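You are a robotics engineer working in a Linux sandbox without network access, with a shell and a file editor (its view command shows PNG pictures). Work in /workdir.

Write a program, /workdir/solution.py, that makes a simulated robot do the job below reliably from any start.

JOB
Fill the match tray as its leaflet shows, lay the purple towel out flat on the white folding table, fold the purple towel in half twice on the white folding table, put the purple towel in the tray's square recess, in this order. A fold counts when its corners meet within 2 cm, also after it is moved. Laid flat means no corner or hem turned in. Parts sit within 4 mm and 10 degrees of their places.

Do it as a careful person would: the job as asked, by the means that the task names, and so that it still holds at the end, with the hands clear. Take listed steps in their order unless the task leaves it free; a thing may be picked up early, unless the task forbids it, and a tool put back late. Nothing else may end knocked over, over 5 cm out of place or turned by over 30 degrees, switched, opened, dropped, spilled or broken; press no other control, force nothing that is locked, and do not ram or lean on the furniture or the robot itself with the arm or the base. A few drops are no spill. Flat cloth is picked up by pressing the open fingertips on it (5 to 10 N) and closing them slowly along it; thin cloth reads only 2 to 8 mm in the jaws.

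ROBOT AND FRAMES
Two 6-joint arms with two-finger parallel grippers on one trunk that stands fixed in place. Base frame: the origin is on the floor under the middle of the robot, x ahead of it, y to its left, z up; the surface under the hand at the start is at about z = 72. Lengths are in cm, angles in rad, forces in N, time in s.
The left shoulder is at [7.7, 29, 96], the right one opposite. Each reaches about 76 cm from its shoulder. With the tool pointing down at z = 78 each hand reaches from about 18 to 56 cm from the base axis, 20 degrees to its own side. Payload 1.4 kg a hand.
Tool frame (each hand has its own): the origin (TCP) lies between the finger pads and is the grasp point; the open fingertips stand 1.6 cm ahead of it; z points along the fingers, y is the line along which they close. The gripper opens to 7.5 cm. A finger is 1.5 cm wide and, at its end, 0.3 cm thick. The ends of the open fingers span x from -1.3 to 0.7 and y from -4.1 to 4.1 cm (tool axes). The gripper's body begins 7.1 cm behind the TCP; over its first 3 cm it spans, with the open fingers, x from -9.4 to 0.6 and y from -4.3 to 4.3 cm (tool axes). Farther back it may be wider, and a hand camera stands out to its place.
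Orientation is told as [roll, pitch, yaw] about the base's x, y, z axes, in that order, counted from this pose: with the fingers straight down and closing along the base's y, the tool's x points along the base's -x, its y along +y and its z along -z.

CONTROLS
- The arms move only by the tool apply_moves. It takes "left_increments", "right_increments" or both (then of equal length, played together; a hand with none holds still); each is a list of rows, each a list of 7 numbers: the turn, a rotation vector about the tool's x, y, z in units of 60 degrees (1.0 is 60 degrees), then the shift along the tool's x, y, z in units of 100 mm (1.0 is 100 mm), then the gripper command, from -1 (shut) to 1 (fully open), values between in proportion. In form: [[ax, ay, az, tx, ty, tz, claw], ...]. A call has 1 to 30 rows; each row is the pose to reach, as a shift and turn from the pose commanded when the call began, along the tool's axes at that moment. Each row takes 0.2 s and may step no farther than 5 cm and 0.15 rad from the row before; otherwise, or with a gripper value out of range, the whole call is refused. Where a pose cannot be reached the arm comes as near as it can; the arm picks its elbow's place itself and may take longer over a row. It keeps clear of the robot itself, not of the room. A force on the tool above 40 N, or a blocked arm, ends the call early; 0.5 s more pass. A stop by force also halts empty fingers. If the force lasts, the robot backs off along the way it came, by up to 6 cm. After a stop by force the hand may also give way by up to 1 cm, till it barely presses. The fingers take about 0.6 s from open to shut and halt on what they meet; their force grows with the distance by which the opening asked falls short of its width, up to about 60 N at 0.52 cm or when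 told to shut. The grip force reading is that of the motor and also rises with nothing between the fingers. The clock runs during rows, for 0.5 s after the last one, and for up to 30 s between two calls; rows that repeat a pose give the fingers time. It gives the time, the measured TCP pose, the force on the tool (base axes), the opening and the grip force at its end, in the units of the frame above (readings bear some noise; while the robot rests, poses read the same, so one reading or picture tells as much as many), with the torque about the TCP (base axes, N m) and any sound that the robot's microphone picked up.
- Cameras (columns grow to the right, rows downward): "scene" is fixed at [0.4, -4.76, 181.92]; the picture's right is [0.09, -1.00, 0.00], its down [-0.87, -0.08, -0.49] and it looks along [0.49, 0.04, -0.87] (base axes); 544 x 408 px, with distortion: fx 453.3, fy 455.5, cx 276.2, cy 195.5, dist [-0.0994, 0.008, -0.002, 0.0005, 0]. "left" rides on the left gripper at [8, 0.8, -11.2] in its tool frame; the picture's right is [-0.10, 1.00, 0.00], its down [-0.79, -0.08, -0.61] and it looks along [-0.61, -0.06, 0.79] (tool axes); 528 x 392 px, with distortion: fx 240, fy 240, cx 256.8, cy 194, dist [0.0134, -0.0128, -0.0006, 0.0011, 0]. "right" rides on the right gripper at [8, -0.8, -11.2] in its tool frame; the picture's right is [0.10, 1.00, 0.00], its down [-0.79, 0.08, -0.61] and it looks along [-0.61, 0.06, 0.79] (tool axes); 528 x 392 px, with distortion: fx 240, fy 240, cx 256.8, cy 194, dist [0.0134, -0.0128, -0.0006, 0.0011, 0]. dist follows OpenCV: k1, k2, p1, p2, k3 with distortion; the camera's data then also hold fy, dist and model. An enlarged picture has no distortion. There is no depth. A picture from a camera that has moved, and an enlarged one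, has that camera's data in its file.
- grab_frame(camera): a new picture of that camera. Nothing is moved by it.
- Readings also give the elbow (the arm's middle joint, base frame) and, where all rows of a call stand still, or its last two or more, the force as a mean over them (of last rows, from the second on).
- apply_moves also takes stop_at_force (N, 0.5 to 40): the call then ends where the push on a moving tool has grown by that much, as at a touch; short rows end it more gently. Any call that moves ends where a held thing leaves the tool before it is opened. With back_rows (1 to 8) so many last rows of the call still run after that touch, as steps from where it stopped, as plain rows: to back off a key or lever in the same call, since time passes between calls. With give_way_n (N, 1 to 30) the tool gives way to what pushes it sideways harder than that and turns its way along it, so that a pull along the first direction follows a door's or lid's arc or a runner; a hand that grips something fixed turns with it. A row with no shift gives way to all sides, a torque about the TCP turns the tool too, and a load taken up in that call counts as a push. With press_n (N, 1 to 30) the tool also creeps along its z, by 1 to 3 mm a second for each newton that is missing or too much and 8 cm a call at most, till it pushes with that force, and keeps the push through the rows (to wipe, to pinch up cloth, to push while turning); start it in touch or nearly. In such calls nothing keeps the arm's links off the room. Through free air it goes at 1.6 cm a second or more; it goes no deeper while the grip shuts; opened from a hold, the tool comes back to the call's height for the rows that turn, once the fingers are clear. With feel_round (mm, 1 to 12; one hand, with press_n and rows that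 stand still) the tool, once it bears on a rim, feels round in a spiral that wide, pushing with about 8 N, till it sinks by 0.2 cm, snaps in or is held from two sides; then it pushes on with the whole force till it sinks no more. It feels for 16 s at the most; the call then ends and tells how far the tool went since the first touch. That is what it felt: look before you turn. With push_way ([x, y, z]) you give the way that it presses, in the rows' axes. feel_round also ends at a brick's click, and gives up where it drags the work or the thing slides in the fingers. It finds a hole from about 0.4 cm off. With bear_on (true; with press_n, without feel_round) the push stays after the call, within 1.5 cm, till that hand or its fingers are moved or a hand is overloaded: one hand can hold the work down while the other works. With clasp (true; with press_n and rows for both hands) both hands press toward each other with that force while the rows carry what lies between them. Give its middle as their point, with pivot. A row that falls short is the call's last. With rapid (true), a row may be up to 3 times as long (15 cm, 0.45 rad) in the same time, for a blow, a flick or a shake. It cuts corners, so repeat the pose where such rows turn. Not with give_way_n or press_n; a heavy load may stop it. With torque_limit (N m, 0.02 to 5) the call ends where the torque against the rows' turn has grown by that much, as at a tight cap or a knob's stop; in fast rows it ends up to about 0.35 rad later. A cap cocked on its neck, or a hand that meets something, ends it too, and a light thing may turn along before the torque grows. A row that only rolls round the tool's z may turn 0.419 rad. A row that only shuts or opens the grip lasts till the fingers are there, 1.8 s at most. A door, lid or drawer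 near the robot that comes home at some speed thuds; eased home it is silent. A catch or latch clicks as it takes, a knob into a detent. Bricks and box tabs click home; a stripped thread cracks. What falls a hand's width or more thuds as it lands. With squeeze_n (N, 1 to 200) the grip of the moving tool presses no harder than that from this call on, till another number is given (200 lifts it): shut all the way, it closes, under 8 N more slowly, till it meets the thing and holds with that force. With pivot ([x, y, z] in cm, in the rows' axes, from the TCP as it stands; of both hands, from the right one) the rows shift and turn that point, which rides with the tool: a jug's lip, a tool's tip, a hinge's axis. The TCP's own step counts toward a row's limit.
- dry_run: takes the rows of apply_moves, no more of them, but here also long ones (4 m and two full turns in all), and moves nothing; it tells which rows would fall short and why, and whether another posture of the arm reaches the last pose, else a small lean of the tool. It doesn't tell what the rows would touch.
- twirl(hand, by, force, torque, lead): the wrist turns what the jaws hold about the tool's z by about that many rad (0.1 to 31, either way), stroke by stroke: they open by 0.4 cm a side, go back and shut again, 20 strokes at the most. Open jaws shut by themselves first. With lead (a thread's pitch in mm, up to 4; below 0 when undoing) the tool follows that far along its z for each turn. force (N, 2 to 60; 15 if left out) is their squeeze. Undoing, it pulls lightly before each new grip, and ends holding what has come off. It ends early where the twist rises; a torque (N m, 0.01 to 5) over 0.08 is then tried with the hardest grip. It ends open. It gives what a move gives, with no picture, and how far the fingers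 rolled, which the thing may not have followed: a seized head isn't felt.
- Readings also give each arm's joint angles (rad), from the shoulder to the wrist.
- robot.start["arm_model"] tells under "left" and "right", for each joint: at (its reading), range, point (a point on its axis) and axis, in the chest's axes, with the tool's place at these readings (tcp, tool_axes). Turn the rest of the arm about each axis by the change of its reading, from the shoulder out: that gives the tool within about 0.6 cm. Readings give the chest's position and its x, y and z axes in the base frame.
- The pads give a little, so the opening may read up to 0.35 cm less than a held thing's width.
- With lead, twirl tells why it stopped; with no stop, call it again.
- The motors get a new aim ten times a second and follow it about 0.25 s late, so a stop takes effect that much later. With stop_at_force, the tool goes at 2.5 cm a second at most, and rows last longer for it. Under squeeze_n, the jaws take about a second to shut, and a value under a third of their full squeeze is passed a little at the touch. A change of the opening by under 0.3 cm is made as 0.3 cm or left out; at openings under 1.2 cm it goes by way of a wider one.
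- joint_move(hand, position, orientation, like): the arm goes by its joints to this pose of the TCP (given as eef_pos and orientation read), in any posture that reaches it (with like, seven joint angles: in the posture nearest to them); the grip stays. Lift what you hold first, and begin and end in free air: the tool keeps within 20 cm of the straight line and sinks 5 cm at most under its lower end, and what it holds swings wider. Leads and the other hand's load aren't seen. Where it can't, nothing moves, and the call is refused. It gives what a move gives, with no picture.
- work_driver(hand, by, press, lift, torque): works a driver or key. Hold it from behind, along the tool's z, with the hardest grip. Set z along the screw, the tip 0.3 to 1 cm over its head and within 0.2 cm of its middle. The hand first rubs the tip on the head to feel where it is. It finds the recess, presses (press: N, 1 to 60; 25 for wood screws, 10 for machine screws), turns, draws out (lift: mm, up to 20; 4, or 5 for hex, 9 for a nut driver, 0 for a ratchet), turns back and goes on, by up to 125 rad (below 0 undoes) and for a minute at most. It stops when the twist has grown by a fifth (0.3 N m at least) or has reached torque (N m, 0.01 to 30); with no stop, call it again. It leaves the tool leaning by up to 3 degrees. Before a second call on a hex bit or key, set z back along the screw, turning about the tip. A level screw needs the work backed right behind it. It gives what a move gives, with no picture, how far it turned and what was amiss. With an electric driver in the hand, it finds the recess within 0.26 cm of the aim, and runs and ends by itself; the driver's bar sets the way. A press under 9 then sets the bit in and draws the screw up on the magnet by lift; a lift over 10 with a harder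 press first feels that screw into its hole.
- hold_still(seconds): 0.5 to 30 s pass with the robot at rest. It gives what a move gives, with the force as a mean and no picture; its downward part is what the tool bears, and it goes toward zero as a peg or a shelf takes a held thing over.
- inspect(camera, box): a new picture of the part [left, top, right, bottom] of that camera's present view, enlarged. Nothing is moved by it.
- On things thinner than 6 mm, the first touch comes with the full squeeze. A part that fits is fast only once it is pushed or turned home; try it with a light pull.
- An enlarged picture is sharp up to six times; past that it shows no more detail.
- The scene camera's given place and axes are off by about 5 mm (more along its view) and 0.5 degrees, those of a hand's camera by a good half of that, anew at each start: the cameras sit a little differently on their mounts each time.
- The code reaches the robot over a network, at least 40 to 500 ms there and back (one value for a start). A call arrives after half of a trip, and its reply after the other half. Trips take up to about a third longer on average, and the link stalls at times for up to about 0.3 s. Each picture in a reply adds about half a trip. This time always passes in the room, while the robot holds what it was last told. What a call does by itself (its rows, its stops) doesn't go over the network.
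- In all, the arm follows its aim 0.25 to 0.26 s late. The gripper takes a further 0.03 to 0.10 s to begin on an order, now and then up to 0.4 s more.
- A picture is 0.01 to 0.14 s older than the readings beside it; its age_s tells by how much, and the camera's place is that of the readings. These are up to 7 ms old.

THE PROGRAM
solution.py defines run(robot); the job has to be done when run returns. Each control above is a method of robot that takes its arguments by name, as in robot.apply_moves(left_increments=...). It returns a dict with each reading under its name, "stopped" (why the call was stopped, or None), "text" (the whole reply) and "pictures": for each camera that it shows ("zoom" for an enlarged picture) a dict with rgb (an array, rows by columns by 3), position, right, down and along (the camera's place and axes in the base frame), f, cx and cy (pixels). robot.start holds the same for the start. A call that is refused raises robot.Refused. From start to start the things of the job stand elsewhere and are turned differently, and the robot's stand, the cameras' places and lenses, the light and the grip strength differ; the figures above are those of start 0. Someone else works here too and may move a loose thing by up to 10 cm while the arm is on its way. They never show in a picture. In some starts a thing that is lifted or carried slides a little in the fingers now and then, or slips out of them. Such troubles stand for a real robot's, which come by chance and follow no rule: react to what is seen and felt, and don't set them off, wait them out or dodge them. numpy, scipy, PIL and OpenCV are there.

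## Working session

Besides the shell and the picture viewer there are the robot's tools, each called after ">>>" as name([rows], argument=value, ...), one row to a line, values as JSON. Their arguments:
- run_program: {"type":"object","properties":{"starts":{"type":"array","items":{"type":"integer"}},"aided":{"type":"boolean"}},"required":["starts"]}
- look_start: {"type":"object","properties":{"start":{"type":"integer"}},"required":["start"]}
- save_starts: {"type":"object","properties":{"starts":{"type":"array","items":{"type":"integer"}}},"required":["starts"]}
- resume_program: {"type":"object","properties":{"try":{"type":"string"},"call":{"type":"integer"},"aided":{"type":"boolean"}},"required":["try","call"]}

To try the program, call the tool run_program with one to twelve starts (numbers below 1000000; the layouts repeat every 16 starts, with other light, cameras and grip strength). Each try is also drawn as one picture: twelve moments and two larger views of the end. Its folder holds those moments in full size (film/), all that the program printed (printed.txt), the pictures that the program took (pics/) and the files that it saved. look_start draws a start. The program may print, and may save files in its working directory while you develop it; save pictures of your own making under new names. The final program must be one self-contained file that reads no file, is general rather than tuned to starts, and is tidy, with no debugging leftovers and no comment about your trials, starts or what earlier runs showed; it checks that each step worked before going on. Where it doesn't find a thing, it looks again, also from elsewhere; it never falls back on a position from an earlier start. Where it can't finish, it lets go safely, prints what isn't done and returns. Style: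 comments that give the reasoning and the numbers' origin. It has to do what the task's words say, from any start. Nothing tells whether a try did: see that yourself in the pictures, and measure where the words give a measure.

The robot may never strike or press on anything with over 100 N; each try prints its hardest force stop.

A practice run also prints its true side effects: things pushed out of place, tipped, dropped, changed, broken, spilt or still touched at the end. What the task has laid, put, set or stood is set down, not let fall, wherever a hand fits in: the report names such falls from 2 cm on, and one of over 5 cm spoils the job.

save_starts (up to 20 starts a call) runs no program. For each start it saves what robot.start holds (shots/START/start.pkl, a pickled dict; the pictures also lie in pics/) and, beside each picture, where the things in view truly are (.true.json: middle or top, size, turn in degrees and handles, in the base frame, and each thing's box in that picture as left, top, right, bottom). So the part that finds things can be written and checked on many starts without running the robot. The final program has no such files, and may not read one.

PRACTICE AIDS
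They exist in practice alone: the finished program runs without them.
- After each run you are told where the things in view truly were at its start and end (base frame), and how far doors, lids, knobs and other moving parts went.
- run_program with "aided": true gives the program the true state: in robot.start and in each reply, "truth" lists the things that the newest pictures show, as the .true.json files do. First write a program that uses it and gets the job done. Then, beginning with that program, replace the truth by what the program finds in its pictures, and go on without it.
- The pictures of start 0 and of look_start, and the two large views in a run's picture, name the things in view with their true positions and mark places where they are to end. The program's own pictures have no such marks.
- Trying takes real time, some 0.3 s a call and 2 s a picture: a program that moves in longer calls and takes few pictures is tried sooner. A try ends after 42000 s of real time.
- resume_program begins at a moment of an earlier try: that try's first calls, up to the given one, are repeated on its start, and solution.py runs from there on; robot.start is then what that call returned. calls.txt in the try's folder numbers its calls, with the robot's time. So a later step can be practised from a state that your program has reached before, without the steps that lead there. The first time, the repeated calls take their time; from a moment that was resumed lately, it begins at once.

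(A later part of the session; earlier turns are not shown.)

```bash
cd /workdir; cat src/80_towel.py src/90_main.py
```

```text
# ------------------------------------------------------------------------------------------ the towel's three steps

HANG = 25.5     # fingertips this high over the table hold the towel by two corners just clear of it
# In the second fold the inner layer takes the shorter way, and ends pi * LAYER, 1.7 cm, past the outer one. The first
# fold makes up for most of that: its upper hem lies 0.8 cm short by itself, and is set this far toward the end that stays.
SHEAR = 0.75
GATHER = 0.0
DRAG = 2.0
# What the second fold and the way to the tray still add, ahead and to the left, to the step from the lower corner to
# the upper one at the first fold's left (1) and right (-1) end; measured by following the corners.
DRIFT = {1: (0.1, 0.7), -1: (0.75, -2.2)}
MEET = 1.9      # corners have to meet within 2 cm, and pictures tell their distance to 1 or 2 mm
ROUNDS = 22     # looks at the towel, each followed by one step; six or seven do, and each mishap adds two to six
ASIDE = 5.0     # a pinch leaves a crease that would curl a corner for good, so hems are pinched this far from their ends


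class Figure:
    """The towel lying as an oblong, with the axes ahead and left that are nearest to the robot's own."""

    def __init__(self, corners):
        self.middle = corners.mean(0)
        edges = np.roll(corners, -1, 0) - corners
        self.ahead = max((unit(k * (edges[i] - edges[i + 2])) for i in (0, 1) for k in (1, -1)), key=lambda way: way[0])
        self.left = np.cross(UP, self.ahead)
        self.corners = {(i, j): corners[(corners @ (i * self.ahead + j * self.left)).argmax()]
                        for i in (1, -1) for j in (1, -1)}
        self.depths = [norm(self.corners[1, j] - self.corners[-1, j]) for j in (1, -1)]
        self.widths = [norm(self.corners[i, 1] - self.corners[i, -1]) for i in (1, -1)]

    @staticmethod
    def upright(middle, half, yaw):
        return Figure(square_about(middle, half, yaw)[[0, 2, 3, 1]])

    def hem(self, i, j, aside=ASIDE, edges=2):
        """The grasp on the far (i = 1) or near (-1) hem, beside its left (j = 1) or right (-1) corner."""
        return Grasp(self.corners[i, j], [i * self.ahead, j * self.left][:edges], 1, aside)

    def side(self, j, layers):
        """The grasp in the middle of a stack's left or right side."""
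        return Grasp(self.corners[-1, j], [j * self.left, -self.ahead], layers, np.mean(self.depths) / 2)

    def shows(self, folds):
        """Whether its size is that of the towel after so many folds. A hem that is turned in takes 2 cm or more."""
        return all(TOWEL / 2 - 2.1 < min(sizes) and max(sizes) < TOWEL / 2 + 1.9 if halved else
                   TOWEL - 1.8 < min(sizes) and TOWEL - 1.4 < np.mean(sizes) and max(sizes) < TOWEL + 2
                   for sizes, halved in ((self.depths, folds > 0), (self.widths, folds > 1)))


class Towel:
    """The work on the towel. folds tells how far it has got: None, 0 (laid flat), 1 or 2."""

    def __init__(self, table):
        self.table, self.rig = table, table.rig
        self.hands = dict(zip(self.rig.arms.values(), (1, -1)))     # each arm's own side
        self.middle, self.folds, self.tried, self.spreads = table.tray.point(10, 30, TABLE), None, [], 0
        self.chart, self.bare, self.site = None, 1.0, None
        self.survey()

    def survey(self):
        """Looks where the table is bare, and chooses the site for the flat towel. Under the towel, what was known stays."""
        tray, views = self.table.tray, []
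        for u, v in (4, 44), (-12, 38):
            views += itertools.islice(self.table.views_of(tray.point(u, v, TABLE), 42), 1)
        self.rig.park(*self.hands, clear=square_about(tray.point(0, 44, TABLE), 16))
        self.chart, self.bare = bare_table(self.rig.look(), *views, under_towel=self.bare > 0)
        self.site = self.find_site()

    def room(self, points):
        """How far the bare table reaches around these points."""
        return sample(self.bare, self.chart.pixels(points))

    def find_site(self):
        """The place for the flat towel: on bare table, clear of the shelf, each corner in easy reach of its arm."""
        def cost(site):
            points = square_about(at(site, TABLE), TOWEL / 2, site[2], 9)
            reach = max(norm(points[i, :2] - SHOULDER[side][:2]) for i, side in ((80, 'left'), (72, 'right')))
            # The towel lands up to 2.5 cm off, and on its right a finger has to come down beside it later.
            free = self.room(points).reshape(9, 9)
            return (3 * max(0, 2.5 - free.min()) + 1.5 * max(0, 4.5 - free[:5, 0].min()) + 0.3 * max(0, reach - 54)
                    + 2 * max(0, reach - 61) + max(0, 26.5 - points[:, 0].min()) + 3 * abs(site[2])
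                    + max(0, self.table.first_tray.local(points)[:, 0].max() + 5 - LEAFLET))

        x, y, yaw = min(itertools.product(range(36, 48), range(-10, 36), np.arange(-40, 41, 8) * DEG), key=cost)
        return Figure.upright(np.array([x, y, TABLE]), TOWEL / 2, yaw)

    def see(self):
        """The towel's figure, if it lies as an oblong, and the holds for spreading it.

        The hands' cameras help out where the scene camera shows neither a whole oblong nor a good hold.
        """
        table, rig, views, holds = self.table, self.rig, [], []
        rig.park(*self.hands, clear=square_about(self.middle, 16))
        found = towel_middle(rig.look())
        for arm in self.hands:
            found = found or search_with_hand(rig, arm, towel_middle)
        if not found:
            raise Trouble('the towel was not found')
        self.middle = found[0]
        # A hand's picture ends just below its camera, so the towel's near half may need one of its own.
        nearer = (table.views_of(self.middle - [shift, 0, 0], 42, 25) for shift in (0, 9))
        for view in itertools.chain([rig.look(None, square_about(self.middle, 17), 2.0)], *nearer):
            view.hidden = table.covered(view, table.parts)
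            views.append(view)
            outlines = [Outline(some, self.middle, 28, 2 ** (self.folds or 0)) for some in ([view], views)]
            holds += self.holds_for(outlines[0])
            for outline in outlines:
                corners = outline.oblong()
                if corners is not None and outline.seen.mean() > 0.93:
                    return Figure(corners), holds
            heap = self.folds is None and outline.area < 580 and max(holds, default=[0])[0] > 0.5
            if outline.seen.all() and heap or outline.seen.mean() > 0.97 and len(views) > 2:
                break
        return None, holds

    # ---- laying it flat

    def holds_for(self, outline):
        """Pairs of grasps by which the towel may open out, and single ones, as (promise, a tie-break, grasps).

        Best are two neighbouring corners, a hem's length apart; then a corner and the other end of what shows of its
        hem. Either leaves the two trailing corners free for the next round. A heap can also be towed by one corner,
        which draws it out and into reach, but would spoil a towel that is mostly open. What has been tried promises less.
        """
        tips, count, options = outline.tips(), len(outline.points), []
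        towing = 0.03 + ramp(outline.area, 430, 300)

        def beside(i, sense):
            """The grasp on the hem that leaves a tip forward (1) or backward (-1), if enough of that hem shows."""
            corner, run = tips[i][1], outline.hem(i, sense)
            along = unit(at(outline.points[(i + sense * min(run, 80)) % count], TABLE) - corner)
            # A short hem has to leave room for both hands.
            aside = np.interp(run, (140, 200), (3, ASIDE))
            return run >= 55 and Grasp(corner, [sense * np.cross(along, UP), -along], 1, aside)

        corners = {i: Grasp(place, sides) for i, (_, place, sides) in tips.items()}
        for i, (likeness, corner, _) in tips.items():
            options.append((0.1 * towing * likeness, [corners[i]]))
            for j in tips:
                between = tips[j][1] - corner
                if not 12 < norm(between) < TOWEL + 1.5:
                    continue
                # Neighbouring corners have the cloth to one side of them; a hold across the middle leaves it doubled.
                promise = (math.sqrt((likeness + 0.05) * (tips[j][0] + 0.05)) * (0.4 + ramp(norm(between), 20, 24.5))
                           * ramp(cross(unit(between), outline.middle - corner), 0, 5) ** 2)
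                for first, second in itertools.product((beside(i, 1), corners[i]), (beside(j, -1), corners[j])):
                    if first and second and promise > 0.02:
                        options.append((promise * (1 - 0.15 * (first.diagonal + second.diagonal)), [first, second]))
            for sense in 1, -1:
                run = outline.hem(i, sense)
                if run >= 100:
                    first = beside(i, sense)
                    spot = at(outline.points[(i + sense * min(run - 15, round(10 * (TOWEL - ASIDE)))) % count], TABLE)
                    options += [(likeness * run / 380, [first, Grasp(spot, first.sides[:1])]),
                                (towing * likeness * run / 450, [first])]

        def handy(hold):
            """An edge that runs ahead makes one arm reach across the other, above all if it is the towel's left one."""
            spots = [grasp.spot for grasp in hold]
            loss = 0.75 if np.mean(spots, 0)[1] > outline.middle[1] else 0.25
            return (1 - loss * ramp(abs(unit(spots[0] - spots[-1])[0]), 0.8, 0.92)) * 0.85 ** sum(
                norm(spot - old) < 4 for spot in spots for old in self.tried)

        return [(promise * handy(hold), id(hold), hold) for promise, hold in options]

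    def plan_spread(self, hold):
        """How the hands can take the towel by these grasps and lay it on the site, never turning it over; or None.

        Returns (cost, their first axes, their last axes, the grasps, the grasps at the end, the way of the laying).
        """
        site, options = self.site, []
        for arms, i in itertools.product(itertools.permutations(self.hands, len(hold)), (1, -1)):
            starts = {arm: hold[arms.index(arm)] for arm in self.hands if arm in arms}
            left, right = (list(starts.values())[k].point for k in (0, -1))
            ends = {arm: site.hem(i, self.hands[arm], start.aside, len(start.sides)) for arm, start in starts.items()}
            way, plan, extra = i * site.ahead, None, 0.0
            if len(hold) == 1:
                goal = ends[arms[0]].point
                pull = unit(goal - left)
                plan = norm(goal - left) > 10 and transfer(self.table, starts, ends, self.towing, 40, 60)
                # A tow back across the heap would only roll it over; and what trails should end on the site.
                extra = 4 * pull @ hold[0].inward + norm(goal - 14 * pull - site.middle) / 3
            elif i * cross(left - right, self.middle - right) > 0:
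                # Cloth on the robot's side of the hands is laid down outward, the hands ending at the far edge.
                # They stay as far apart as they are. One that holds a plain hem takes all of the shortfall.
                loose = [arm for arm, grasp in starts.items() if len(grasp.sides) == 1] or list(starts)
                shortfall = np.subtract(*(math.dist(*(grasp.spot for grasp in each.values())) for each in (ends, starts)))
                for arm in loose:
                    ends[arm] = ends[arm].shifted(-shortfall / len(loose) * self.hands[arm] * site.left)
                plan = transfer(self.table, starts, ends, functools.partial(self.raising, way), 40, 70)
            if plan:
                options.append((plan[0] + extra, *plan[1:], starts, ends, way))
        return min(options, key=lambda option: option[0], default=None)

    @staticmethod
    def towing(starts, ends):
        """The curve that drags the heap over the table by one corner; sideways at first, to get round the ball rest."""
        return lambda t: {arm: (start + (ends[arm][0] - start) * [t ** 1.6, t, t] + min(3.0, 30 * t, 30 - 30 * t) * UP,
                                blend(R, ends[arm][1], t)) for arm, (start, R) in starts.items()}

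    @staticmethod
    def raising(way, starts, ends):
        """The curve from the pinches up to where the towel hangs, ready to be laid down along way to the ends."""
        (middle, across), (goal, onward) = (
            (np.mean(points, 0), (points[0] - points[-1]) * [1, 1, 0])
            for points in ([point for point, _ in stops.values()] for stops in (starts, ends)))
        # The laying is 31 cm long, so that it drags the towel's trailing edge straight; the shelf may cut it short.
        goal = goal - min(31.0, (goal[0] - 20.5) / max(way[0], 0.1)) * way
        turn = wrap(heading(onward) - heading(across))

        def curve(t):
            centre = at(middle + t * t * (goal - middle), middle[2] + (TABLE + HANG - middle[2]) * t * (2 - t))
            return {arm: (centre + sign * (0.5 - 0.02 * t) * rot([0, 0, t * t * turn]) @ across,
                          blend(starts[arm][1], ends[arm][1], t)) for arm, sign in zip(starts, (1, -1))}

        return curve

    def spread(self, holds):
        """One round of laying flat, by the most promising hold that the arms can take."""
        rig = self.rig
        plan = next(filter(None, (self.plan_spread(hold) for *_, hold in sorted(holds, reverse=True))), None)
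        if plan is None:
            raise Trouble('no place on the towel could be reached')
        _, first, last, starts, ends, way = plan
        before, self.tried = self.tried, self.tried + 4 * [grasp.spot for grasp in starts.values()]
        pinch(rig, starts, first)
        stops = {arm: ends[arm].held(R) for arm, R in last.items()}
        route = self.towing if len(starts) == 1 else functools.partial(self.raising, way)
        curve = route({arm: (tip_of(arm), arm.pose[1]) for arm in starts}, stops)
        follow(rig, curve, 4, 0.0, 0.08)
        self.tried = []
        follow(rig, curve, 18, 0.08)
        if len(starts) == 2:
            self.lay(curve(1.0), stops)
            self.tried = before[-4:] + [tip_of(arm) for arm in ends]
        self.middle = self.site.middle
        release(rig, {arm: end.shifted(tip_of(arm) - stops[arm][0]) for arm, end in ends.items()}, last)

    def lay(self, aloft, stops):
        """Pulls the hanging towel taut, and lays it down, dragging it after the hands to their stops."""
        top, goal = (np.mean([point for point, _ in each.values()], 0) for each in (aloft, stops))

        def hands(centre, span):
            return {arm: (centre + self.hands[arm] * span / 2 * self.site.left, R) for arm, (_, R) in stops.items()}

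        span = asked = math.dist(*map(tip_of, stops))
        # The arms are springs: once the cloth is taut they lag, and 8 mm of that is a pull of 2 to 4 N.
        while asked - span < 0.8 and asked < TOWEL + 2:
< truncated lines 250-267 >
...lf onto the left one with one hand.

        The pinched spot goes to its mirror image. Returns False if the arms can't do that where the towel lies.
        """
        rig, ahead, left = self.rig, figure.ahead, figure.left
        if self.folds == 0:
            if self.room(figure.corners[-1, -1] + TOWEL / 4 * ahead) < min(1.2, self.room(self.site.corners[-1, -1]) - 2):
                return False    # the second fold's outer finger would come down on something
            starts, targets = ({arm: figure.hem(i, j) for arm, j in self.hands.items()} for i in (1, -1))
            # Cloth doesn't shear, so the upper layer can only be set aside by turning it about the crease's middle.
            # A hem that is let go unrolls 1 mm past the mirror image.
            across, aims = ahead, {arm: (0.1 + j * SHEAR * (1 - 2 * ASIDE / TOWEL)) * ahead
                                   + (SHEAR * (1 - 2 * BITE[1] / TOWEL) - j * GATHER / 2) * left for arm, j in self.hands.items()}
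        else:
            arm = rig.arms['left']
            starts, targets = {arm: figure.side(-1, 2)}, {arm: figure.side(1, 2)}
            # By itself the top corner falls 12 mm short, where 2 or 3 would be right; and the stow draws it 6 mm nearer.
            across, aims = left, {arm: 0.95 * left + 0.5 * ahead}
        lift = (2 ** self.folds * LAYER + 0.15) * UP
        plan = transfer(self.table, starts, {arm: target.shifted(lift) for arm, target in targets.items()}, self.arch,
                        30, 9, mirrored=True)
        if not plan:
            return False
        _, first, last = plan
        if self.folds:
            targets, starts = ({arm: sighted(rig, arm, grasps[arm], axes[arm])} for grasps, axes in ((targets, last), (starts, first)))
        bites = pinch(rig, starts, first)
        held = {arm: (tip_of(arm), arm.pose[1]) for arm in starts}

        def ends():
            result = {}
            for arm, target in targets.items():
                p, R = target.pose(last[arm], target.shut)
                spot = target.point + bites[arm] - 2 * (bites[arm] @ across) * across + aims[arm]
                result[arm] = target.shifted(at(spot - p - R @ target.finger(last[arm], target.shut), 0.0) + lift)
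            return result

        def curve():
            return self.arch(held, {arm: end.held(last[arm]) for arm, end in ends().items()})

        follow(rig, curve(), 4, 0.0, 0.1)
        follow(rig, curve(), 16, 0.1, 0.8)
        targets = {arm: target.found_by(rig, arm) or target for arm, target in targets.items()}
        follow(rig, curve(), 7, 0.8, 0.98)
        trim(rig, {arm: (*end.pose(last[arm], end.shut), 0.0) for arm, end in ends().items()})
        release(rig, ends(), last)
        self.folds += 1
        return True

    def unfold(self, figure, folds, stowed=False):
        """Takes the last of so many folds back, and returns whether the arms could.

        The upper half is turned over its crease; from the recess it is drawn out as far onto the site as an arm reaches.
        """
        rig, ahead, left, site = self.rig, figure.ahead, figure.left, self.site
        past = TOWEL / 2 + 0.5      # a little more than the half's length pulls the crease out
        if folds == 1:
            choices = [{arm: (Grasp(figure.corners[-1, j], [-ahead, j * left], 2, ASIDE, peel=True),
                              figure.hem(1, j).shifted(past * ahead)) for arm, j in self.hands.items()}]
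        else:
            goals = ([(site.corners[-1, 1] - short * site.left, [site.left, -site.ahead]) for short in (0, 5, 10, 15)]
                     if stowed else [(figure.corners[-1, -1] - past * left, [-left, -ahead])])
            choices = [{arm: (Grasp(figure.corners[-1, 1], [left, -ahead], 4, aside, peel=True), Grasp(*goal, 2, aside))}
                       for goal in goals for aside in (TOWEL / 4, TOWEL / 4 + 3) for arm in self.hands]
        for choice in choices:
            starts, ends = ({arm: pair[k] for arm, pair in choice.items()} for k in (0, 1))
            plan = transfer(self.table, starts, ends, self.arch, 30, 50 if stowed else 30, mirrored=not stowed)
            if plan:
                _, first, last = plan
                pinch(rig, starts, first)
                curve = self.arch({arm: (tip_of(arm), arm.pose[1]) for arm in starts},
                                  {arm: end.held(last[arm]) for arm, end in ends.items()})
                follow(rig, curve, 4, 0.0, 0.08)
                follow(rig, curve, 36 if stowed else 22, 0.08)
                release(rig, ends, last)
                self.folds, self.middle = folds - 1, site.middle
                return True
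        return False

    def corner_gap(self, figure):
        """How far apart the folded towel's corners lie, or after one fold will come to lie, if that is more."""
        gaps = []
        for j in (1, -1)[:3 - self.folds]:
            corner, diagonal = figure.corners[-1, j], unit(j * figure.left - figure.ahead)
            sights = (stack_corners(view, corner, diagonal, 2 ** self.folds) for view in self.table.views_of(corner, 27, 6.5, True))
            corners = next((corners for corners in sights if corners is not None), None)
            if corners is None:
                return math.inf
            gaps.append(cdist(corners, corners).max())
            print(f'{2 ** self.folds} corners of the towel lie within {gaps[-1]:.1f} cm.')
            if self.folds == 1:
                gaps.append(norm(max(corners[0] - corners, key=norm) + np.dot(DRIFT[j], (figure.ahead, figure.left))) + 0.1)
        return max(gaps)

    # ---- putting it in the tray

    @staticmethod
    def sledging(arm, start, end, scooped, first, last):
        """The curve that draws the packet along behind its raised crease, from the fingertips' pose scooped.

        Hanging free, its layers would swing apart; lying flat, the lowest would drag behind. With the crease 8.5 cm up
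        a third of it trails. Over the recess the crease comes down steeply, so that the corners stay where they are.
        """
        (origin, R0), (goal, R1) = scooped, end.held(last)
        high = at(goal + DRAG * end.inward, TABLE + 8.5)
        length = norm(high - origin)
        knots = np.array([origin, origin - length / 4 * start.inward, high + length / 2 * end.inward, high])

        def curve(t):
            if t > 0.8:
                down = (t - 0.8) / 0.2
                return {arm: (high + (goal - high) * [down ** 2, down ** 2, down], R1)}
            t /= 0.8
            place = np.array([(1 - t) ** 3, 3 * t * (1 - t) ** 2, 3 * t * t * (1 - t), t ** 3]) @ knots
            gone = norm((place - origin)[:2])
            R = blend(blend(R0, start.held(first)[1], ramp(gone, 2, 10)), R1, ramp(t, 0.25, 0.75))
            return {arm: (at(place, np.interp(gone, (0, 6), (origin[2], high[2]))), R)}

        return curve

    def plan_stow(self, arm, figure):
        """The grasps and the hand's axes at both ends of the packet's way, as (start, end, first, last).

        The hand takes the last crease 3.5 cm from the hems, which keeps the layers from rolling over each other there.
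        Its tilt, and the packet's place and turn in the recess, are chosen so that it passes between shelf and balls.
        """
        table, tray, yaw = self.table, self.table.tray, heading(figure.ahead)
        start = Grasp(figure.corners[-1, -1], [-figure.left, -figure.ahead], 4, 3.5)
        for tilt, shift, skew in sorted(itertools.product(range(-4, 37, 4), np.arange(-3, 5) * 0.5, range(-8, 13, 4)),
                                        key=lambda choice: norm(np.subtract(choice, (2, 0, 0)) / (8, 1, 6))):
            turn = rot([0, 0, tray.yaw + skew * DEG - yaw])
            # The crease is let go 9 mm up, with the packet a little left of the middle: it unrolls to the right.
            end = Grasp(tray.point(RECESS_U + shift, 0.8, TRAY_FLOOR + 0.9) + turn @ (start.point - figure.middle),
                        [turn @ side for side in start.sides], 4, start.aside)
            first, last = attitude(yaw, tilt * DEG), attitude(tray.yaw + skew * DEG, tilt * DEG)
            (p, R, _), (place, axes) = start.scooping(first, 2.2, 1.1), end.pose(last, end.shut)
            poses = [(p, R, 1.1), start.scooping(first, -1.2, 4.0), (place, axes, 3.0)]
            poses += [(place - 3 * end.inward + lift * UP, axes, 3.0) for lift in (1, HOVER)]
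            if (all(arm.slack(p, R) > 0.02 and table.clearance(p + gripper_points(arm, gap) @ R.T, None, False) > 0.5
                    for p, R, gap in poses)
                    and passable(table, self.sledging(arm, start, end, (p + R @ pad(R), R), first, last))):
                return start, end, first, last
        raise Trouble('the recess is out of reach')

    def stow(self, figure):
        """Takes the packet by its last crease, where no layer can slip out, and lays it in the recess."""
        table, rig, arm = self.table, self.rig, self.rig.arms['right']
        pose = table.lookout(arm, table.tray.point(0, 0), 34)
        if pose:
            rig.go(arm, *pose, OPEN)
            table.update_tray(arm)
        start, end, first, last = self.plan_stow(arm, figure)
        scoop(rig, arm, start, first)
        curve = self.sledging(arm, start, end, (tip_of(arm), arm.pose[1]), first, last)
        for rows, *part in (8, 0.0, 0.12), (30, 0.12, 0.8), (14, 0.8, 1.0):
            follow(rig, curve, rows, *part)
        unscoop(rig, arm, end)
        self.middle = table.tray.point(RECESS_U, 0, TRAY_FLOOR)

    def see_packet(self):
        """The packet's figure in a hand's picture of the recess, or None, and whether it lies inside that recess."""
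        for view in self.table.views_of(self.middle, 30, 13):
            outline = Outline([self.table.measure_tray(view) or view], self.middle, 16, 4)
            if outline.area > 100 and outline.seen.mean() > 0.9:
                inside = self.table.tray.local(np.c_[outline.points, np.zeros(len(outline.points))])[:, :2] - (RECESS_U, 0)
                box = cv2.boxPoints(cv2.minAreaRect(outline.points.astype(np.float32)))
                figure = Figure(np.c_[box, np.full(4, TRAY_FLOOR)])
                if max(figure.depths + figure.widths) < TOWEL / 2 + 3.5:
                    return figure, (abs(inside) < np.add(RECESS_HALF, 0.3)).all()
                break
        return None, False

    def put_down(self):
        """After a mishap: whatever the shut jaws may still hold is laid down across the site, and let go."""
        rig, site = self.rig, self.site
        arms = [arm for arm in self.hands if arm.opening == 0]
        if not arms:
            return
        tips = {arm: tip_of(arm) for arm in arms}
        middle = np.mean(list(tips.values()), 0)
        if middle[2] > TABLE + 7:
            side = math.copysign(1, (middle - site.middle) @ site.ahead)
            for past, z in (5, middle[2]), (-8, TABLE + 2):
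                place = at(site.middle + past * side * site.ahead, z)
                rig.move(in_step({arm: (*tip_pose(arm, at(tips[arm] - middle + place, place[2]), arm.pose[1]), 0.0)
                                  for arm in arms}, 2.0), touching=True)
        else:
            rig.move(in_step({arm: (*tip_pose(arm, at(tips[arm], min(tips[arm][2], TABLE + 3)), arm.pose[1]), 0.0)
                              for arm in arms}, 1.0), touching=True)
        # A rolled hand rises as it opens, or its lower finger would push on the table.
        for rises in {arm: 2.3 * abs(arm.pose[1][2, 1]) for arm in arms}, dict.fromkeys(arms, HOVER):
            rig.move(in_step({arm: (arm.pose[0] + rises[arm] * UP, arm.pose[1], 4.5) for arm in arms}, 0.8), touching=True)

    def step(self, rounds_left):
        """Looks, and does the next step that the towel's shape allows; returns whether it now lies in the recess as asked.

        A fold whose corners are apart is taken back while there are rounds enough to do it again. Any other wrong shape
        is laid flat anew.
        """
        figure, holds = self.see()
        self.folds = next((folds for folds in (self.folds or 0, 0) if figure and figure.shows(folds)), None)
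        if self.folds and self.corner_gap(figure) > MEET and rounds_left > 4:
            went_on = self.unfold(figure, self.folds)
        elif self.folds == 2:
            self.stow(figure)
            packet, inside = self.see_packet()
            gap = self.corner_gap(packet) if inside else math.inf
            if gap < MEET + 0.1:
                return True
            if inside and rounds_left < 5:
                self.folds = 1
                raise Trouble(f'the corners lie {gap:.1f} cm apart in the recess')
            self.folds = None
            if packet:
                self.unfold(packet, 2, stowed=True)
            return False
        elif self.folds is not None:
            went_on = self.fold(figure)
        else:
            # A doubled towel is best opened by turning its upper half back.
            went_on = figure and figure.shows(1) and self.unfold(figure, 1)
        if not went_on:
            self.folds, self.spreads = None, self.spreads + 1
            # Something may have been moved onto the site.
            if self.spreads % 5 == 0:
                self.survey()
            self.spread(holds)
        return False

    def work(self):
        for rounds_left in reversed(range(ROUNDS)):
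            try:
                if self.step(rounds_left):
                    return
            except (Mishap, self.rig.robot.Refused):
                self.put_down()
        raise Trouble('the towel would not ' + ('lie flat' if self.folds is None else 'stay folded'))


# ------------------------------------------------------------------------------------------------------ the job

STEPS = ('fill the tray', 'lay the towel flat', 'fold it in half', 'fold it in half again', 'put it in the recess')


def review(table):
    """Looks into the tray once more. A part that no picture shows in its seat counts as not seated again."""
    unseen = table.parts
    views = itertools.chain(*(table.views_of(table.tray.point(u, 0), 30, 16) for u in (10, 15)))
    while unseen and (view := next(views, None)):
        unseen = [part for part in unseen if not check_seated(table, view, part)]
    for part in unseen:
        part.centre, part.likeness = None, 0.0
    return not unseen


def run(robot):
    rig, towel, undone = Rig(robot), None, STEPS
    try:
        table = Table(rig, calibrate(rig))
        fill_tray(table)
        undone, towel = STEPS[1:], Towel(table)
        towel.work()
        undone, towel = STEPS[:1], None
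        if not review(table):
            fill_tray(table)
        print('The job is done.')
    except (Trouble, robot.Refused) as trouble:
        if towel and towel.folds is not None:
            undone = undone[towel.folds + 1:]
        print(f'Stopped, because {trouble}. Not done: {", ".join(undone)}.')
    rig.park(*rig.arms.values())
```

```bash
cd /workdir; grep -n "close_look False" -B4 -A6 runs/046_start160/dev.txt | cut -c1-160 | head -20; cat tmp/f3.py; cat tmp/st.py; cat tmp/e9.py | head -80
```

```text
42-[ 132.5  481 p27]    pfit blue chalk q 0.969 d [-0.02  0.01  0.07]
43-[ 132.5  481 p27] close_look True [39.36  4.24 73.35] vs truth [-0.04  0.24  0.05]
44-[ 141.6  507 p27] take_part None gap 4.02
45-[ 141.6  507 p27] plan blue chalk cost 0.562 right take yaw/tilt 36.027 8.0 seat put 89.465 8.0
46:[ 142.5  511 p28] close_look False [42.97  8.08 73.35] vs truth [0.17 0.18 0.05]
47-[ 142.5  511 p28] take_part None gap 4.02
48-[ 142.5  511 p28] plan blue chalk cost 1.413 right take yaw/tilt 40.102 15.0 seat put 89.465 15.0
49-[ 145.3  521 p29]    pfit blue chalk q 0.892 d [ 0.02  0.02 -0.08]
50-[ 145.3  522 p30]    pfit blue chalk q 0.797 d [-0.01 -0.    0.05]
51-[ 145.3  522 p30] close_look True [42.96  8.24 73.35] vs truth [0.16 0.34 0.05]
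52-[ 152.4  541 p30] take_part [0.4  0.   2.75] gap 2.3
# every second fold in the logged runs: camera corrections along the rim, and the true outcome
import sys,re,glob,numpy as np
np.set_printoptions(precision=1,suppress=True,linewidth=200,floatmode='fixed',sign=' ')
V=lambda s:np.array([float(x) for x in s.split()])
for d in sorted(glob.glob('/workdir/runs/04[0-9]_start*/dev.txt')):
    L=open(d).read().split('\n');n=0;pend=False;F=[];o1=None
    for l in L:
        m=re.search(r'found_by (\w+) \[([^\]]*)\] \[([^\]]*)\]',l)
        if m: F.append(V(m[3]))
        if '] fold True' in l: pend=True;n+=1;G=F[-4:]
        if '] unfold True' in l: n-=1
        if 'TRUE open' in l:
            o=np.array(eval(re.search(r'(\[\[.*\]\])',l)[1]));op=float(l.split('open')[1].split()[0])
            if op>0.93:
                e=[o[1]-o[0],o[2]-o[1]];a=max([k*x for x in e for k in(1,-1)],key=lambda x:x[0]);a=a/np.linalg.norm(a);lf=np.cross([0,0,1],a);A=np.array([a,lf])
                idx={(i,j):int((o@(i*a+j*lf)).argmax()) for i in(1,-1) for j in(1,-1)};order=[idx[-1,-1],idx[1,-1],idx[1,1],idx[-1,1]];n=0
            elif pend:
                p=o[order]@A.T
                if n==1: R,Lf=p[1]-p[0],p[2]-p[3];p1=p
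                elif n==2: print(d.split('/')[-2],'yaw %3.0f'%np.degrees(np.arctan2(a[1],a[0])),'R',R,'L',Lf,'corr',A@G[-2],A@G[-1],'| D-A',p[0]-p[3],'C-D',p[1]-p[0],'B-A',p[2]-p[3],'Amoved',p[3]-p1[3])
            pend=False
# layer offsets before, during and after the stow
import sys,re,glob,numpy as np
np.set_printoptions(precision=1,suppress=True,linewidth=200,floatmode='fixed',sign=' ')
rows=[]
for d in sorted(glob.glob('/workdir/runs/0%s_start*/dev.txt'%(sys.argv[1] if len(sys.argv)>1 else '[34][0-9]'))):
    L=open(d).read().split('\n');order=None;pre=None;tyaw=0;ps=None
    for l in L:
        m=re.search(r'adjust tray \[[^\]]*\] (\S+)',l)
        if m: tyaw=np.radians(float(m[1]))
        m=re.search(r'plan_stow (.*)',l)
        if m: ps=m[1]
        if 'TRUE open' in l:
            o=np.array(eval(re.search(r'(\[\[.*\]\])',l)[1]));op=float(l.split('open')[1].split()[0])
            if op>0.93:
                e=[o[1]-o[0],o[2]-o[1]];a=max([k*x for x in e for k in(1,-1)],key=lambda x:x[0]);a=a/np.linalg.norm(a);lf=np.cross([0,0,1],a);A=np.array([a,lf])
                idx={(i,j):int((o@(i*a+j*lf)).argmax()) for i in(1,-1) for j in(1,-1)};order=[idx[-1,-1],idx[1,-1],idx[1,1],idx[-1,1]]
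            pre=o
        if '     CORNERS' in l and order and ps:
            o=np.array(eval(re.search(r'(\[\[.*\]\])',l)[1]));T=np.array([[np.cos(tyaw),np.sin(tyaw),0],[-np.sin(tyaw),np.cos(tyaw),0]])
            p=pre[order]@A.T;q=o[order]@T.T;p-=p[3];q-=q[3]
            sp=lambda p:max(np.linalg.norm(a-b) for a in p for b in p)
            if sp(p)<3:
                print(d.split('/')[-2],'pre D',p[0],'C',p[1],'B',p[2],'%.1f'%sp(p),'| change D',q[0]-p[0],'C',q[1]-p[1],'B',q[2]-p[2],'%.1f'%sp(q),'z',o[order][:,2]-72,ps[:22]);rows.append((q-p)[:3].ravel())
            ps=None
r=np.array(rows);print(np.median(r,0),r.std(0))

CLOSE=False
_cs=stack_corners
def stack_corners(view,corner,diagonal,layers):
    r=_cs(view,corner,diagonal,layers);o=own();o=o[np.argsort(np.linalg.norm((o-corner)[:,:2],axis=1))[:layers]];o=o[np.argsort(-o[:,2])]
    log('   corner_spread',layers,r if r is None else cdist(r,r).max(),'true',cdist(o[:,:2],o[:,:2]).max(),'step',r is not None and max(r[0]-r,key=norm)[:2],(o[0]-o[-1])[:2]);return r
spy(Towel,'corner_gap');spy(Towel,'survey')
spy(Towel,'unfold',lambda r,s,f,n,stowed=False:[r,n,stowed])
spy(Grasp,'mended',lambda r,s,gap:[s.layers,s.taken,gap,'roll',s.roll,r.roll] if r else [][0])
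spy(G,'plan_standing',lambda r,t,p:[p.name,p.centre,p.axes[:,2],r and (r[0].side,r[1][0],tilt_of(r[1][1]),r[2][0],tilt_of(r[2][1]))])
spy(G,'stand_up',lambda r,t,p,*a:[D.truth.get(NAMES[p.name])])
CAP=1000
_see9=Towel.see
def _s9(self):
    if D.time>CAP and self.folds is None or D.time>CAP+100: raise Trouble('dev cap')
    return _see9(self)
Towel.see=_s9
_fetch9=fetch
def fetch(table,part):
    if D.time>CAP-300: raise Trouble('dev cap')
    return _fetch9(table,part)
_run=run
def run(robot):
    try: _run(robot)
    except Exception as e:
        log(_tb.format_exc()); print('error',repr(e))
    D.rig.look();log('FINAL CORNERS',*corners_line());print(spread4())
```

```bash
cd /workdir; sed -n 248,270p src/80_towel.py; cat src/60_outline.py
```

```text
        # The arms are springs: once the cloth is taut they lag, and 8 mm of that is a pull of 2 to 4 N.
        while asked - span < 0.8 and asked < TOWEL + 2:
            asked += 1.3
            follow(self.rig, lambda t: hands(top, span + t * (asked - span)), 3)
            span = math.dist(*map(tip_of, stops))
        # The trailing edge first brushes the table, which flips a curled corner back before it can be caught under.
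        follow(self.rig, lambda t: hands(at(top + min(1.0, t / 0.9) * (goal - top),
                                            TABLE + np.interp(t, (0, 0.3, 0.86, 1), (HANG, HANG - 5, 1.3, 0.5))), span), 26)

    # ---- folding it

    @staticmethod
    def arch(starts, ends):
        """The curve of a fold. It rises at 55 degrees: any steeper, it would pull the half that stays after it."""
        height = min(HANG - 4, 0.45 * max(norm(ends[arm][0] - start) for arm, (start, _) in starts.items()))
        return lambda t: {arm: (start + t * (ends[arm][0] - start) + height * math.sin(math.pi * t) * UP,
                                blend(R, ends[arm][1], t)) for arm, (start, R) in starts.items()}

    def fold(self, figure):
        """Folds the far half onto the near one with both hands, or then the right half onto the left one with one hand.

        The pinched spot goes to its mirror image. Returns False if the arms can't do that where the towel lies.
        """


# ---------------------------------------------------------------------------------------------- seeing the towel

TOWEL, LAYER = 25.8, 0.55   # the towel's side and thickness, measured in pictures


def cross(a, b):
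    return a[..., 0] * b[..., 1] - a[..., 1] * b[..., 0]


def line_through(points):
    """The best line through points in the plane: its middle, its way from first to last, and their scatter about it."""
    middle = points.mean(0)
    _, spread, axes = np.linalg.svd(points - middle, full_matrices=False)
    return middle, axes[0] * np.sign(axes[0] @ (points[-1] - points[0])), spread[1] / math.sqrt(len(points))


def square_about(middle, half, yaw=0.0, count=2):
    """A grid of count by count points that fills a level square."""
    shares = np.linspace(-half, half, count)
    return middle + np.array([(x, y, 0) for x in shares for y in shares]) @ rot([0, 0, yaw]).T


def towel_middle(view):
    """The middle of the largest purple patch in a picture, as a list of one point or of none."""
    chart = Chart((10, -70), (85, 80), 0.5)
    mask = (chart.draw(view, purple(view), TABLE + 1.0) > 0.5).astype(np.uint8)
    blobs = cv2.findContours(mask, cv2.RETR_EXTERNAL, cv2.CHAIN_APPROX_SIMPLE)[0]
    area, middle = max(map(hull_area, blobs), key=lambda blob: blob[0], default=(0, None))
    return [at(chart.places(middle), TABLE)] if area * chart.cell ** 2 > 25 else []


def stack_corners(view, corner, diagonal, layers):
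    """The corners of a stack's layers that show from above, the top one first; None if the picture doesn't show them.

    Rays fan out from inside the corner. On each, the first sharp step in brightness is the top layer's rim and the end
    of the purple is the whole stack's. The corners are the outermost points of these two rims.
    """
    radii, ways = np.arange(0, 9, 0.03), np.array([toward(heading(diagonal) + turn * DEG) for turn in range(-48, 49)])
    top, middle = (corner + level * LAYER * UP - 5.5 * diagonal + ways[:, None] * radii[:, None]
                   for level in (layers + 0.5, layers / 2 - 0.4))     # the top corner stands a little proud
    if sample(view.hidden, view.project(top[20:-20, :220]), 1).any() or unit(view.c - corner)[2] < math.cos(28 * DEG):
        return None
    brightness = np.log(sample(view.rgb.mean(2), view.project(top)) + 0.03)
    slope = abs(gaussian_filter(brightness, (0.7, 1.3), (0, 1))) / 0.03
    # Wrinkles change the brightness by less than 55 percent per cm; the innermost 1.8 cm tell the grain.
    step = (slope > max(0.55, 7 * np.median(slope[:, :60]))) & (radii > 1)
    beyond = np.logical_and.accumulate(sample(purple(view), view.project(middle))[:, ::-1] < 0.5, 1)[:, ::-1]
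    corners = []
    for fan, edge, rays in (top, step, [48]), (middle, beyond, [21, 48, 75]):
        rim = fan[np.arange(len(fan)), median_filter(edge.argmax(1), 5)]
        corners += [at(rim[i], 0.0) for i in (rim @ ways[rays].T).argmax(0)]
    # The top layer's rim is rounded, and its brightness begins to change 2 mm inside it.
    return np.array([corners[0] + 0.2 * diagonal] + corners[1:])


class Outline:
    """The towel's footprint around middle: points 1 mm apart, counter-clockwise, and which of them are in plain sight."""

    def __init__(self, views, middle, half, layers=1):
        chart, self.ground, self.layers = Chart(middle - half, middle + half, 0.07), middle[2], layers
        cloth = unseen = 1.0
        # A place lies under the cloth if its foot and its top look purple in every picture that shows them.
        # That leaves out the cloth's sides, and much of what a heap hides behind itself.
        levels = self.ground + 0.05, self.ground + layers * LAYER
        for view in views:
            tint, hidden = purple(view), cv2.dilate(view.hidden, np.ones((5, 5), np.uint8)).astype(np.float32)
            blind = np.maximum(*(chart.draw(view, hidden, z, 1.0) for z in levels))
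            cloth = np.minimum(cloth, np.maximum(blind, np.minimum(*(chart.draw(view, tint, z) for z in levels))))
            unseen = np.minimum(unseen, blind)
        unseen[[0, -1]] = unseen[:, [0, -1]] = 1
        mask = ((cloth > 0.5) & (unseen < 0.5)).astype(np.uint8)
        contours = cv2.findContours(mask, cv2.RETR_EXTERNAL, cv2.CHAIN_APPROX_NONE)[0]
        contour = max(contours, key=cv2.contourArea, default=np.zeros((1, 1, 2), np.int32))
        rough = gaussian_filter1d(chart.places(contour[:, 0]), 1.0, axis=0, mode='wrap')
        way = np.r_[0, np.linalg.norm(np.diff(rough, axis=0), axis=1).cumsum()]
        self.points = np.array([np.interp(np.arange(0, way[-1] + 0.05, 0.1), way, k) for k in rough.T]).T
        self.seen = sample(cv2.dilate(unseen, np.ones((5, 5), np.uint8)), chart.pixels(self.points)) == 0
        self.area, self.middle = cv2.contourArea(contour) * chart.cell ** 2, at(self.points.mean(0), self.ground)
        tangents = np.roll(self.points, -3, 0) - np.roll(self.points, 3, 0)
        self.normals = tangents[:, ::-1] * [1, -1] / np.maximum(np.linalg.norm(tangents, axis=1, keepdims=True), 1e-6)

    def rim(self, point, outward):
        """How far beyond a point lies the edge that faces outward; None if none is seen within 2.5 cm."""
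        offsets = self.points - point[:2]
        beyond = offsets @ outward[:2]
        near = self.seen & (abs(cross(offsets, outward)) < 0.6) & (abs(beyond) < 2.5) & (self.normals @ outward[:2] > 0.7)
        return float(np.median(beyond[near])) if near.sum() > 3 else None

    def locate(self, point, sides, aside=0.0):
        """Finds a corner or a place on a hem again near where it is expected, given which ways its edges face; or None.

        With aside, the first edge is measured that far from the corner, and the second may be out of sight.
        """
        for back in 3.0, 1.4:
            steps = []
            for side, distance in zip(sides, (aside or back, back)):
                steps.append(self.rim(point - distance * (sum(sides) - side), side))
                point = point + (steps[-1] or 0.0) * side
        return None if None in steps[:1 if aside else 2] else point

    def oblong(self):
        """The corners of the straight-sided figure that the towel makes, counter-clockwise; None if it makes none.

        A corner that is turned in by 2 cm each way leaves the figure's corner 1.4 cm outside the cloth.
        """
        if self.area < 80:
            return None
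        box = cv2.boxPoints(cv2.minAreaRect(self.points.astype(np.float32))).astype(float)
        box = box[::int(np.sign(cross(box[1] - box[0], box[2] - box[1])))]
        lines = []
        for a, b in zip(box, np.roll(box, -1, 0)):
            share = (self.points - a) @ (b - a) / norm(b - a) ** 2
            own = self.seen & (abs(share - 0.5) < 0.42) & (cross(self.normals, unit(b - a)) > 0.7)
            if own.sum() < 3 * norm(b - a):
                return None
            lines.append(line_through(self.points[own]))
        corners = np.array([a + u * cross(b - a, v) / cross(u, v)
                            for (a, u, _), (b, v, _) in zip(lines, lines[1:] + lines[:1])])
        missing, wavy = cdist(self.points, corners).min(0).max(), max(line[2] for line in lines)
        # In a stack each layer has its own corners, which makes the figure less neat.
        neat = missing < 0.95 + 0.2 * self.layers and wavy < 0.33 + 0.07 * self.layers
        return np.c_[corners, np.full(4, self.ground)] if neat else None

    def tips(self):
        """Where the outline comes to a point, as {index: (likeness to one of the towel's corners, place, sides)}.

        Folds make such points too, but theirs are rounded, or are not square.
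        """
        points, count, found = self.points, len(self.points), {}
        before, after = (np.roll(points, k, 0) - points for k in (9, -9))
        angle = np.arctan2(cross(after, before), (after * before).sum(1)) % (2 * math.pi)
        for i in np.flatnonzero((angle == minimum_filter1d(angle, 25, mode='wrap')) & (angle < 150 * DEG)):
            legs = [(i + sign * np.arange(3, 17)) % count for sign in (1, -1)]
            if self.seen[np.r_[i, legs[0][:8], legs[1][:8]]].all():
                (a, u, bent_a), (b, v, bent_b) = (line_through(points[leg]) for leg in legs)
                blunt = norm(a + u * cross(b - a, v) / max(cross(u, v), 0.2) - points[i])
                askew = math.asin(np.clip(u @ v, -1, 1))
                likeness = math.exp(-(askew / (18 * DEG)) ** 2 - (blunt / 0.25) ** 2 - ((bent_a + bent_b) / 0.06) ** 2)
                found[i] = likeness, at(points[i], self.ground), [toward(heading(-u - v) + k * math.pi / 4) for k in (1, -1)]
        return found

    def hem(self, start, sense):
        """For how many points the outline runs straight from one of them, forward (sense 1) or backward (-1)."""
        run = self.points[(start + sense * np.arange(round(10 * TOWEL) + 15)) % len(self.points)] - self.points[start]
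        # A hem that lies flat bows by 3 percent at most.
        return next((n - 5 for n in range(30, len(run), 5)
                     if abs(cross(run[:n], unit(run[n]))).max() > 0.3 + 0.002 * n), len(run))
```

```bash
cd /workdir; python3 tmp/f3.py | cut -c1-200; python3 tmp/st.py 46 | cut -c1-220
```

```text
043_start129 yaw  -2 R [-0.5  0.7] L [ 0.3 -0.3] corr [ 0.0  0.1] [ 0.5  0.2] | D-A [ 0.6  0.7] C-D [-0.3  1.0] B-A [ 0.2 -0.2] Amoved [ 0.1  0.0]
043_start131 yaw -13 R [-0.3  0.4] L [ 0.8  0.4] corr [-0.4  0.1] [-0.0 -0.2] | D-A [ 0.0  0.6] C-D [ 0.1  0.9] B-A [ 0.6  0.4] Amoved [ 0.0  0.0]
043_start132 yaw  -6 R [-0.5  0.9] L [ 0.6  0.5] corr [-0.1  0.1] [ 0.1 -0.2] | D-A [ 0.6  0.6] C-D [-0.4  0.9] B-A [ 0.7  0.5] Amoved [ 0.1  0.1]
043_start133 yaw  -1 R [ 1.3  1.0] L [ 0.7  0.2] corr [ 0.3  0.1] [ 0.0 -0.2] | D-A [ 0.2  0.1] C-D [ 1.4  1.1] B-A [ 0.7  0.2] Amoved [ 0.0 -0.1]
043_start135 yaw  -3 R [-0.5  0.9] L [ 0.3  0.2] corr [-0.1  0.1] [-0.2 -0.4] | D-A [ 0.5  0.3] C-D [-0.3  0.8] B-A [ 0.3  0.3] Amoved [-0.1 -0.2]
043_start136 yaw   1 R [-0.4  1.1] L [ 1.1  0.6] corr [ 0.2 -0.1] [ 0.2 -0.0] | D-A [ 0.3  0.6] C-D [-0.2  0.7] B-A [ 1.1  0.6] Amoved [ 0.1 -0.1]
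043_start137 yaw -15 R [-0.3  1.0] L [ 0.5 -0.2] corr [-0.2 -0.6] [ 0.0 -0.2] | D-A [ 1.3  1.5] C-D [ 0.1  0.4] B-A [ 0.4 -0.1] Amoved [ 0.1 -0.1]
043_start138 yaw -13 R [-0.1  1.0] L [ 0.7 -0.1] corr [ 0.0 -0.3] [ 0.0 -0.8] | D-A [ 1.6  0.1] C-D [-0.8  1.3] B-A [ 0.6 -0.1] Amoved [-0.0 -0.3]
043_start139 yaw  -5 R [-0.7  0.8] L [ 0.6 -0.3] corr [-0.0  0.0] [ 0.0 -0.4] | D-A [ 0.5  0.0] C-D [-0.7  0.3] B-A [ 0.7 -0.1] Amoved [-0.1 -0.2]
043_start139 yaw  -5 R [ 0.2  0.5] L [ 0.9 -0.3] corr [-0.0 -0.0] [ 0.0 -0.3] | D-A [ 0.1  0.3] C-D [ 0.5  1.1] B-A [ 1.0 -0.0] Amoved [ 0.0 -0.1]
043_start140 yaw   0 R [-0.3  0.4] L [ 0.0 -0.1] corr [-0.1 -0.1] [ 0.5 -0.1] | D-A [ 0.4 -0.4] C-D [ 0.0  1.3] B-A [ 0.1 -0.0] Amoved [ 0.0  0.2]
044_start12 yaw  -9 R [-0.7  1.3] L [ 0.3 -0.5] corr [ 0.1  0.2] [ 0.0 -0.3] | D-A [ 0.2 -0.9] C-D [-0.5  0.9] B-A [ 0.3 -0.1] Amoved [ 0.2  0.0]
044_start28 yaw  -8 R [-0.6  1.1] L [ 0.9  0.4] corr [-0.2  0.2] [ 0.0 -0.1] | D-A [ 0.2 -0.1] C-D [-0.4  0.7] B-A [ 0.9  0.4] Amoved [ 0.2  0.3]
044_start37 yaw  -9 R [-0.2  0.8] L [ 0.6  0.3] corr [-0.4  0.1] [-0.6 -0.7] | D-A [ 0.3 -0.8] C-D [ 0.3  1.5] B-A [ 0.7  0.3] Amoved [-0.1 -0.0]
044_start60 yaw  -7 R [-0.1  0.7] L [ 0.1 -0.1] corr [ 0.2  0.1] [ 0.2  0.2] | D-A [-0.0 -0.7] C-D [-0.1  1.2] B-A [ 0.1  0.1] Amoved [-0.1  0.4]
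046_start148 yaw  -4 R [-0.4  1.1] L [ 0.5  0.6] corr [-0.1  0.1] [ 0.0 -0.4] | D-A [ 0.4  0.6] C-D [-0.2  0.7] B-A [ 0.6  0.6] Amoved [-0.2 -0.0]
046_start149 yaw   1 R [ 0.2  0.9] L [ 0.2 -0.0] corr [ 0.1  0.1] [-0.1 -0.1] | D-A [ 0.5 -0.6] C-D [ 0.1  1.2] B-A [ 0.3  0.1] Amoved [-0.1  0.1]
046_start150 yaw -11 R [-0.2  1.4] L [ 0.6 -1.9] corr [ 0.0  0.1] [ 0.0 -0.6] | D-A [-0.3 -0.9] C-D [ 0.1  0.6] B-A [ 0.6 -1.7] Amoved [ 0.1  0.3]
046_start152 yaw   0 R [-0.6  1.4] L [-0.2  0.0] corr [ 0.1  0.0] [-0.1 -0.0] | D-A [ 0.3 -0.5] C-D [-0.3  1.3] B-A [-0.1  0.0] Amoved [-0.3  0.2]
046_start154 yaw -19 R [-0.1  0.8] L [ 0.8  0.4] corr [ 0.1  0.1] [-0.0 -0.4] | D-A [ 0.4  0.4] C-D [-0.2  0.9] B-A [ 0.6  0.4] Amoved [-0.1 -0.3]
046_start157 yaw -10 R [-0.7  0.8] L [-0.0  0.1] corr [-0.0  0.1] [-0.0 -0.3] | D-A [ 1.3  0.0] C-D [-0.4  0.8] B-A [-0.0  0.1] Amoved [-0.1  0.2]
046_start158 yaw  -8 R [-0.5  1.5] L [ 2.0  0.4] corr [ 0.1  0.1] [-0.1 -0.4] | D-A [ 0.7  0.9] C-D [-0.4 -0.1] B-A [ 2.0  0.8] Amoved [-0.2 -0.4]
046_start160 yaw  -3 R [-0.8  1.0] L [-0.2  0.3] corr [-0.1  0.1] [-0.0 -0.3] | D-A [ 1.0  0.3] C-D [-0.7  1.0] B-A [-0.2  0.4] Amoved [-0.1 -0.0]
046_start149 pre D [ 0.5 -0.6] C [ 0.6  0.6] B [ 0.3  0.1] 1.2 | change D [-0.1  0.5] C [ 0.3  0.9] B [-0.0  0.7] 1.7 z [ 2.8  1.5  1.2  0.7] (6, -4) (8, -4) end [-
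046_start150 pre D [-0.3 -0.9] C [-0.2 -0.2] B [ 0.6 -1.7] 1.8 | change D [-0.1  0.6] C [ 0.4  0.9] B [ 0.2  0.4] 2.1 z [ 2.2  1.0  1.3  0.7] (-8, 0) (0, 0) end [-1
046_start152 pre D [ 0.3 -0.5] C [ 0.1  0.8] B [-0.1  0.0] 1.3 | change D [-0.1  0.4] C [ 0.3  0.5] B [ 0.2  0.7] 1.4 z [ 2.5  1.6  1.1  0.7] (6, -4) (9, -4) end [-
046_start154 pre D [ 0.4  0.4] C [ 0.2  1.2] B [ 0.6  0.4] 1.2 | change D [-0.2  0.7] C [ 0.6  1.2] B [ 0.5  1.1] 2.5 z [ 2.6  2.1  1.1  0.8] (-14, 0) (0, 0) end [-
046_start157 pre D [ 1.3  0.0] C [ 0.9  0.9] B [-0.0  0.1] 1.3 | change D [-0.3  0.6] C [ 0.0  1.0] B [-0.1  0.6] 2.1 z [ 2.5  1.3  1.2  0.7] (-12, 0) (0, 0) end [-
046_start158 pre D [ 0.7  0.9] C [ 0.3  0.9] B [ 2.0  0.8] 2.2 | change D [-0.3  0.8] C [ 0.8  1.5] B [ 0.5  1.0] 3.1 z [ 2.0  0.9  0.9  0.7] (1, 0) (0, 0) end [-13
[-0.1  0.6  0.3  1.0  0.2  0.7] [ 0.1  0.1  0.3  0.3  0.2  0.2]
```

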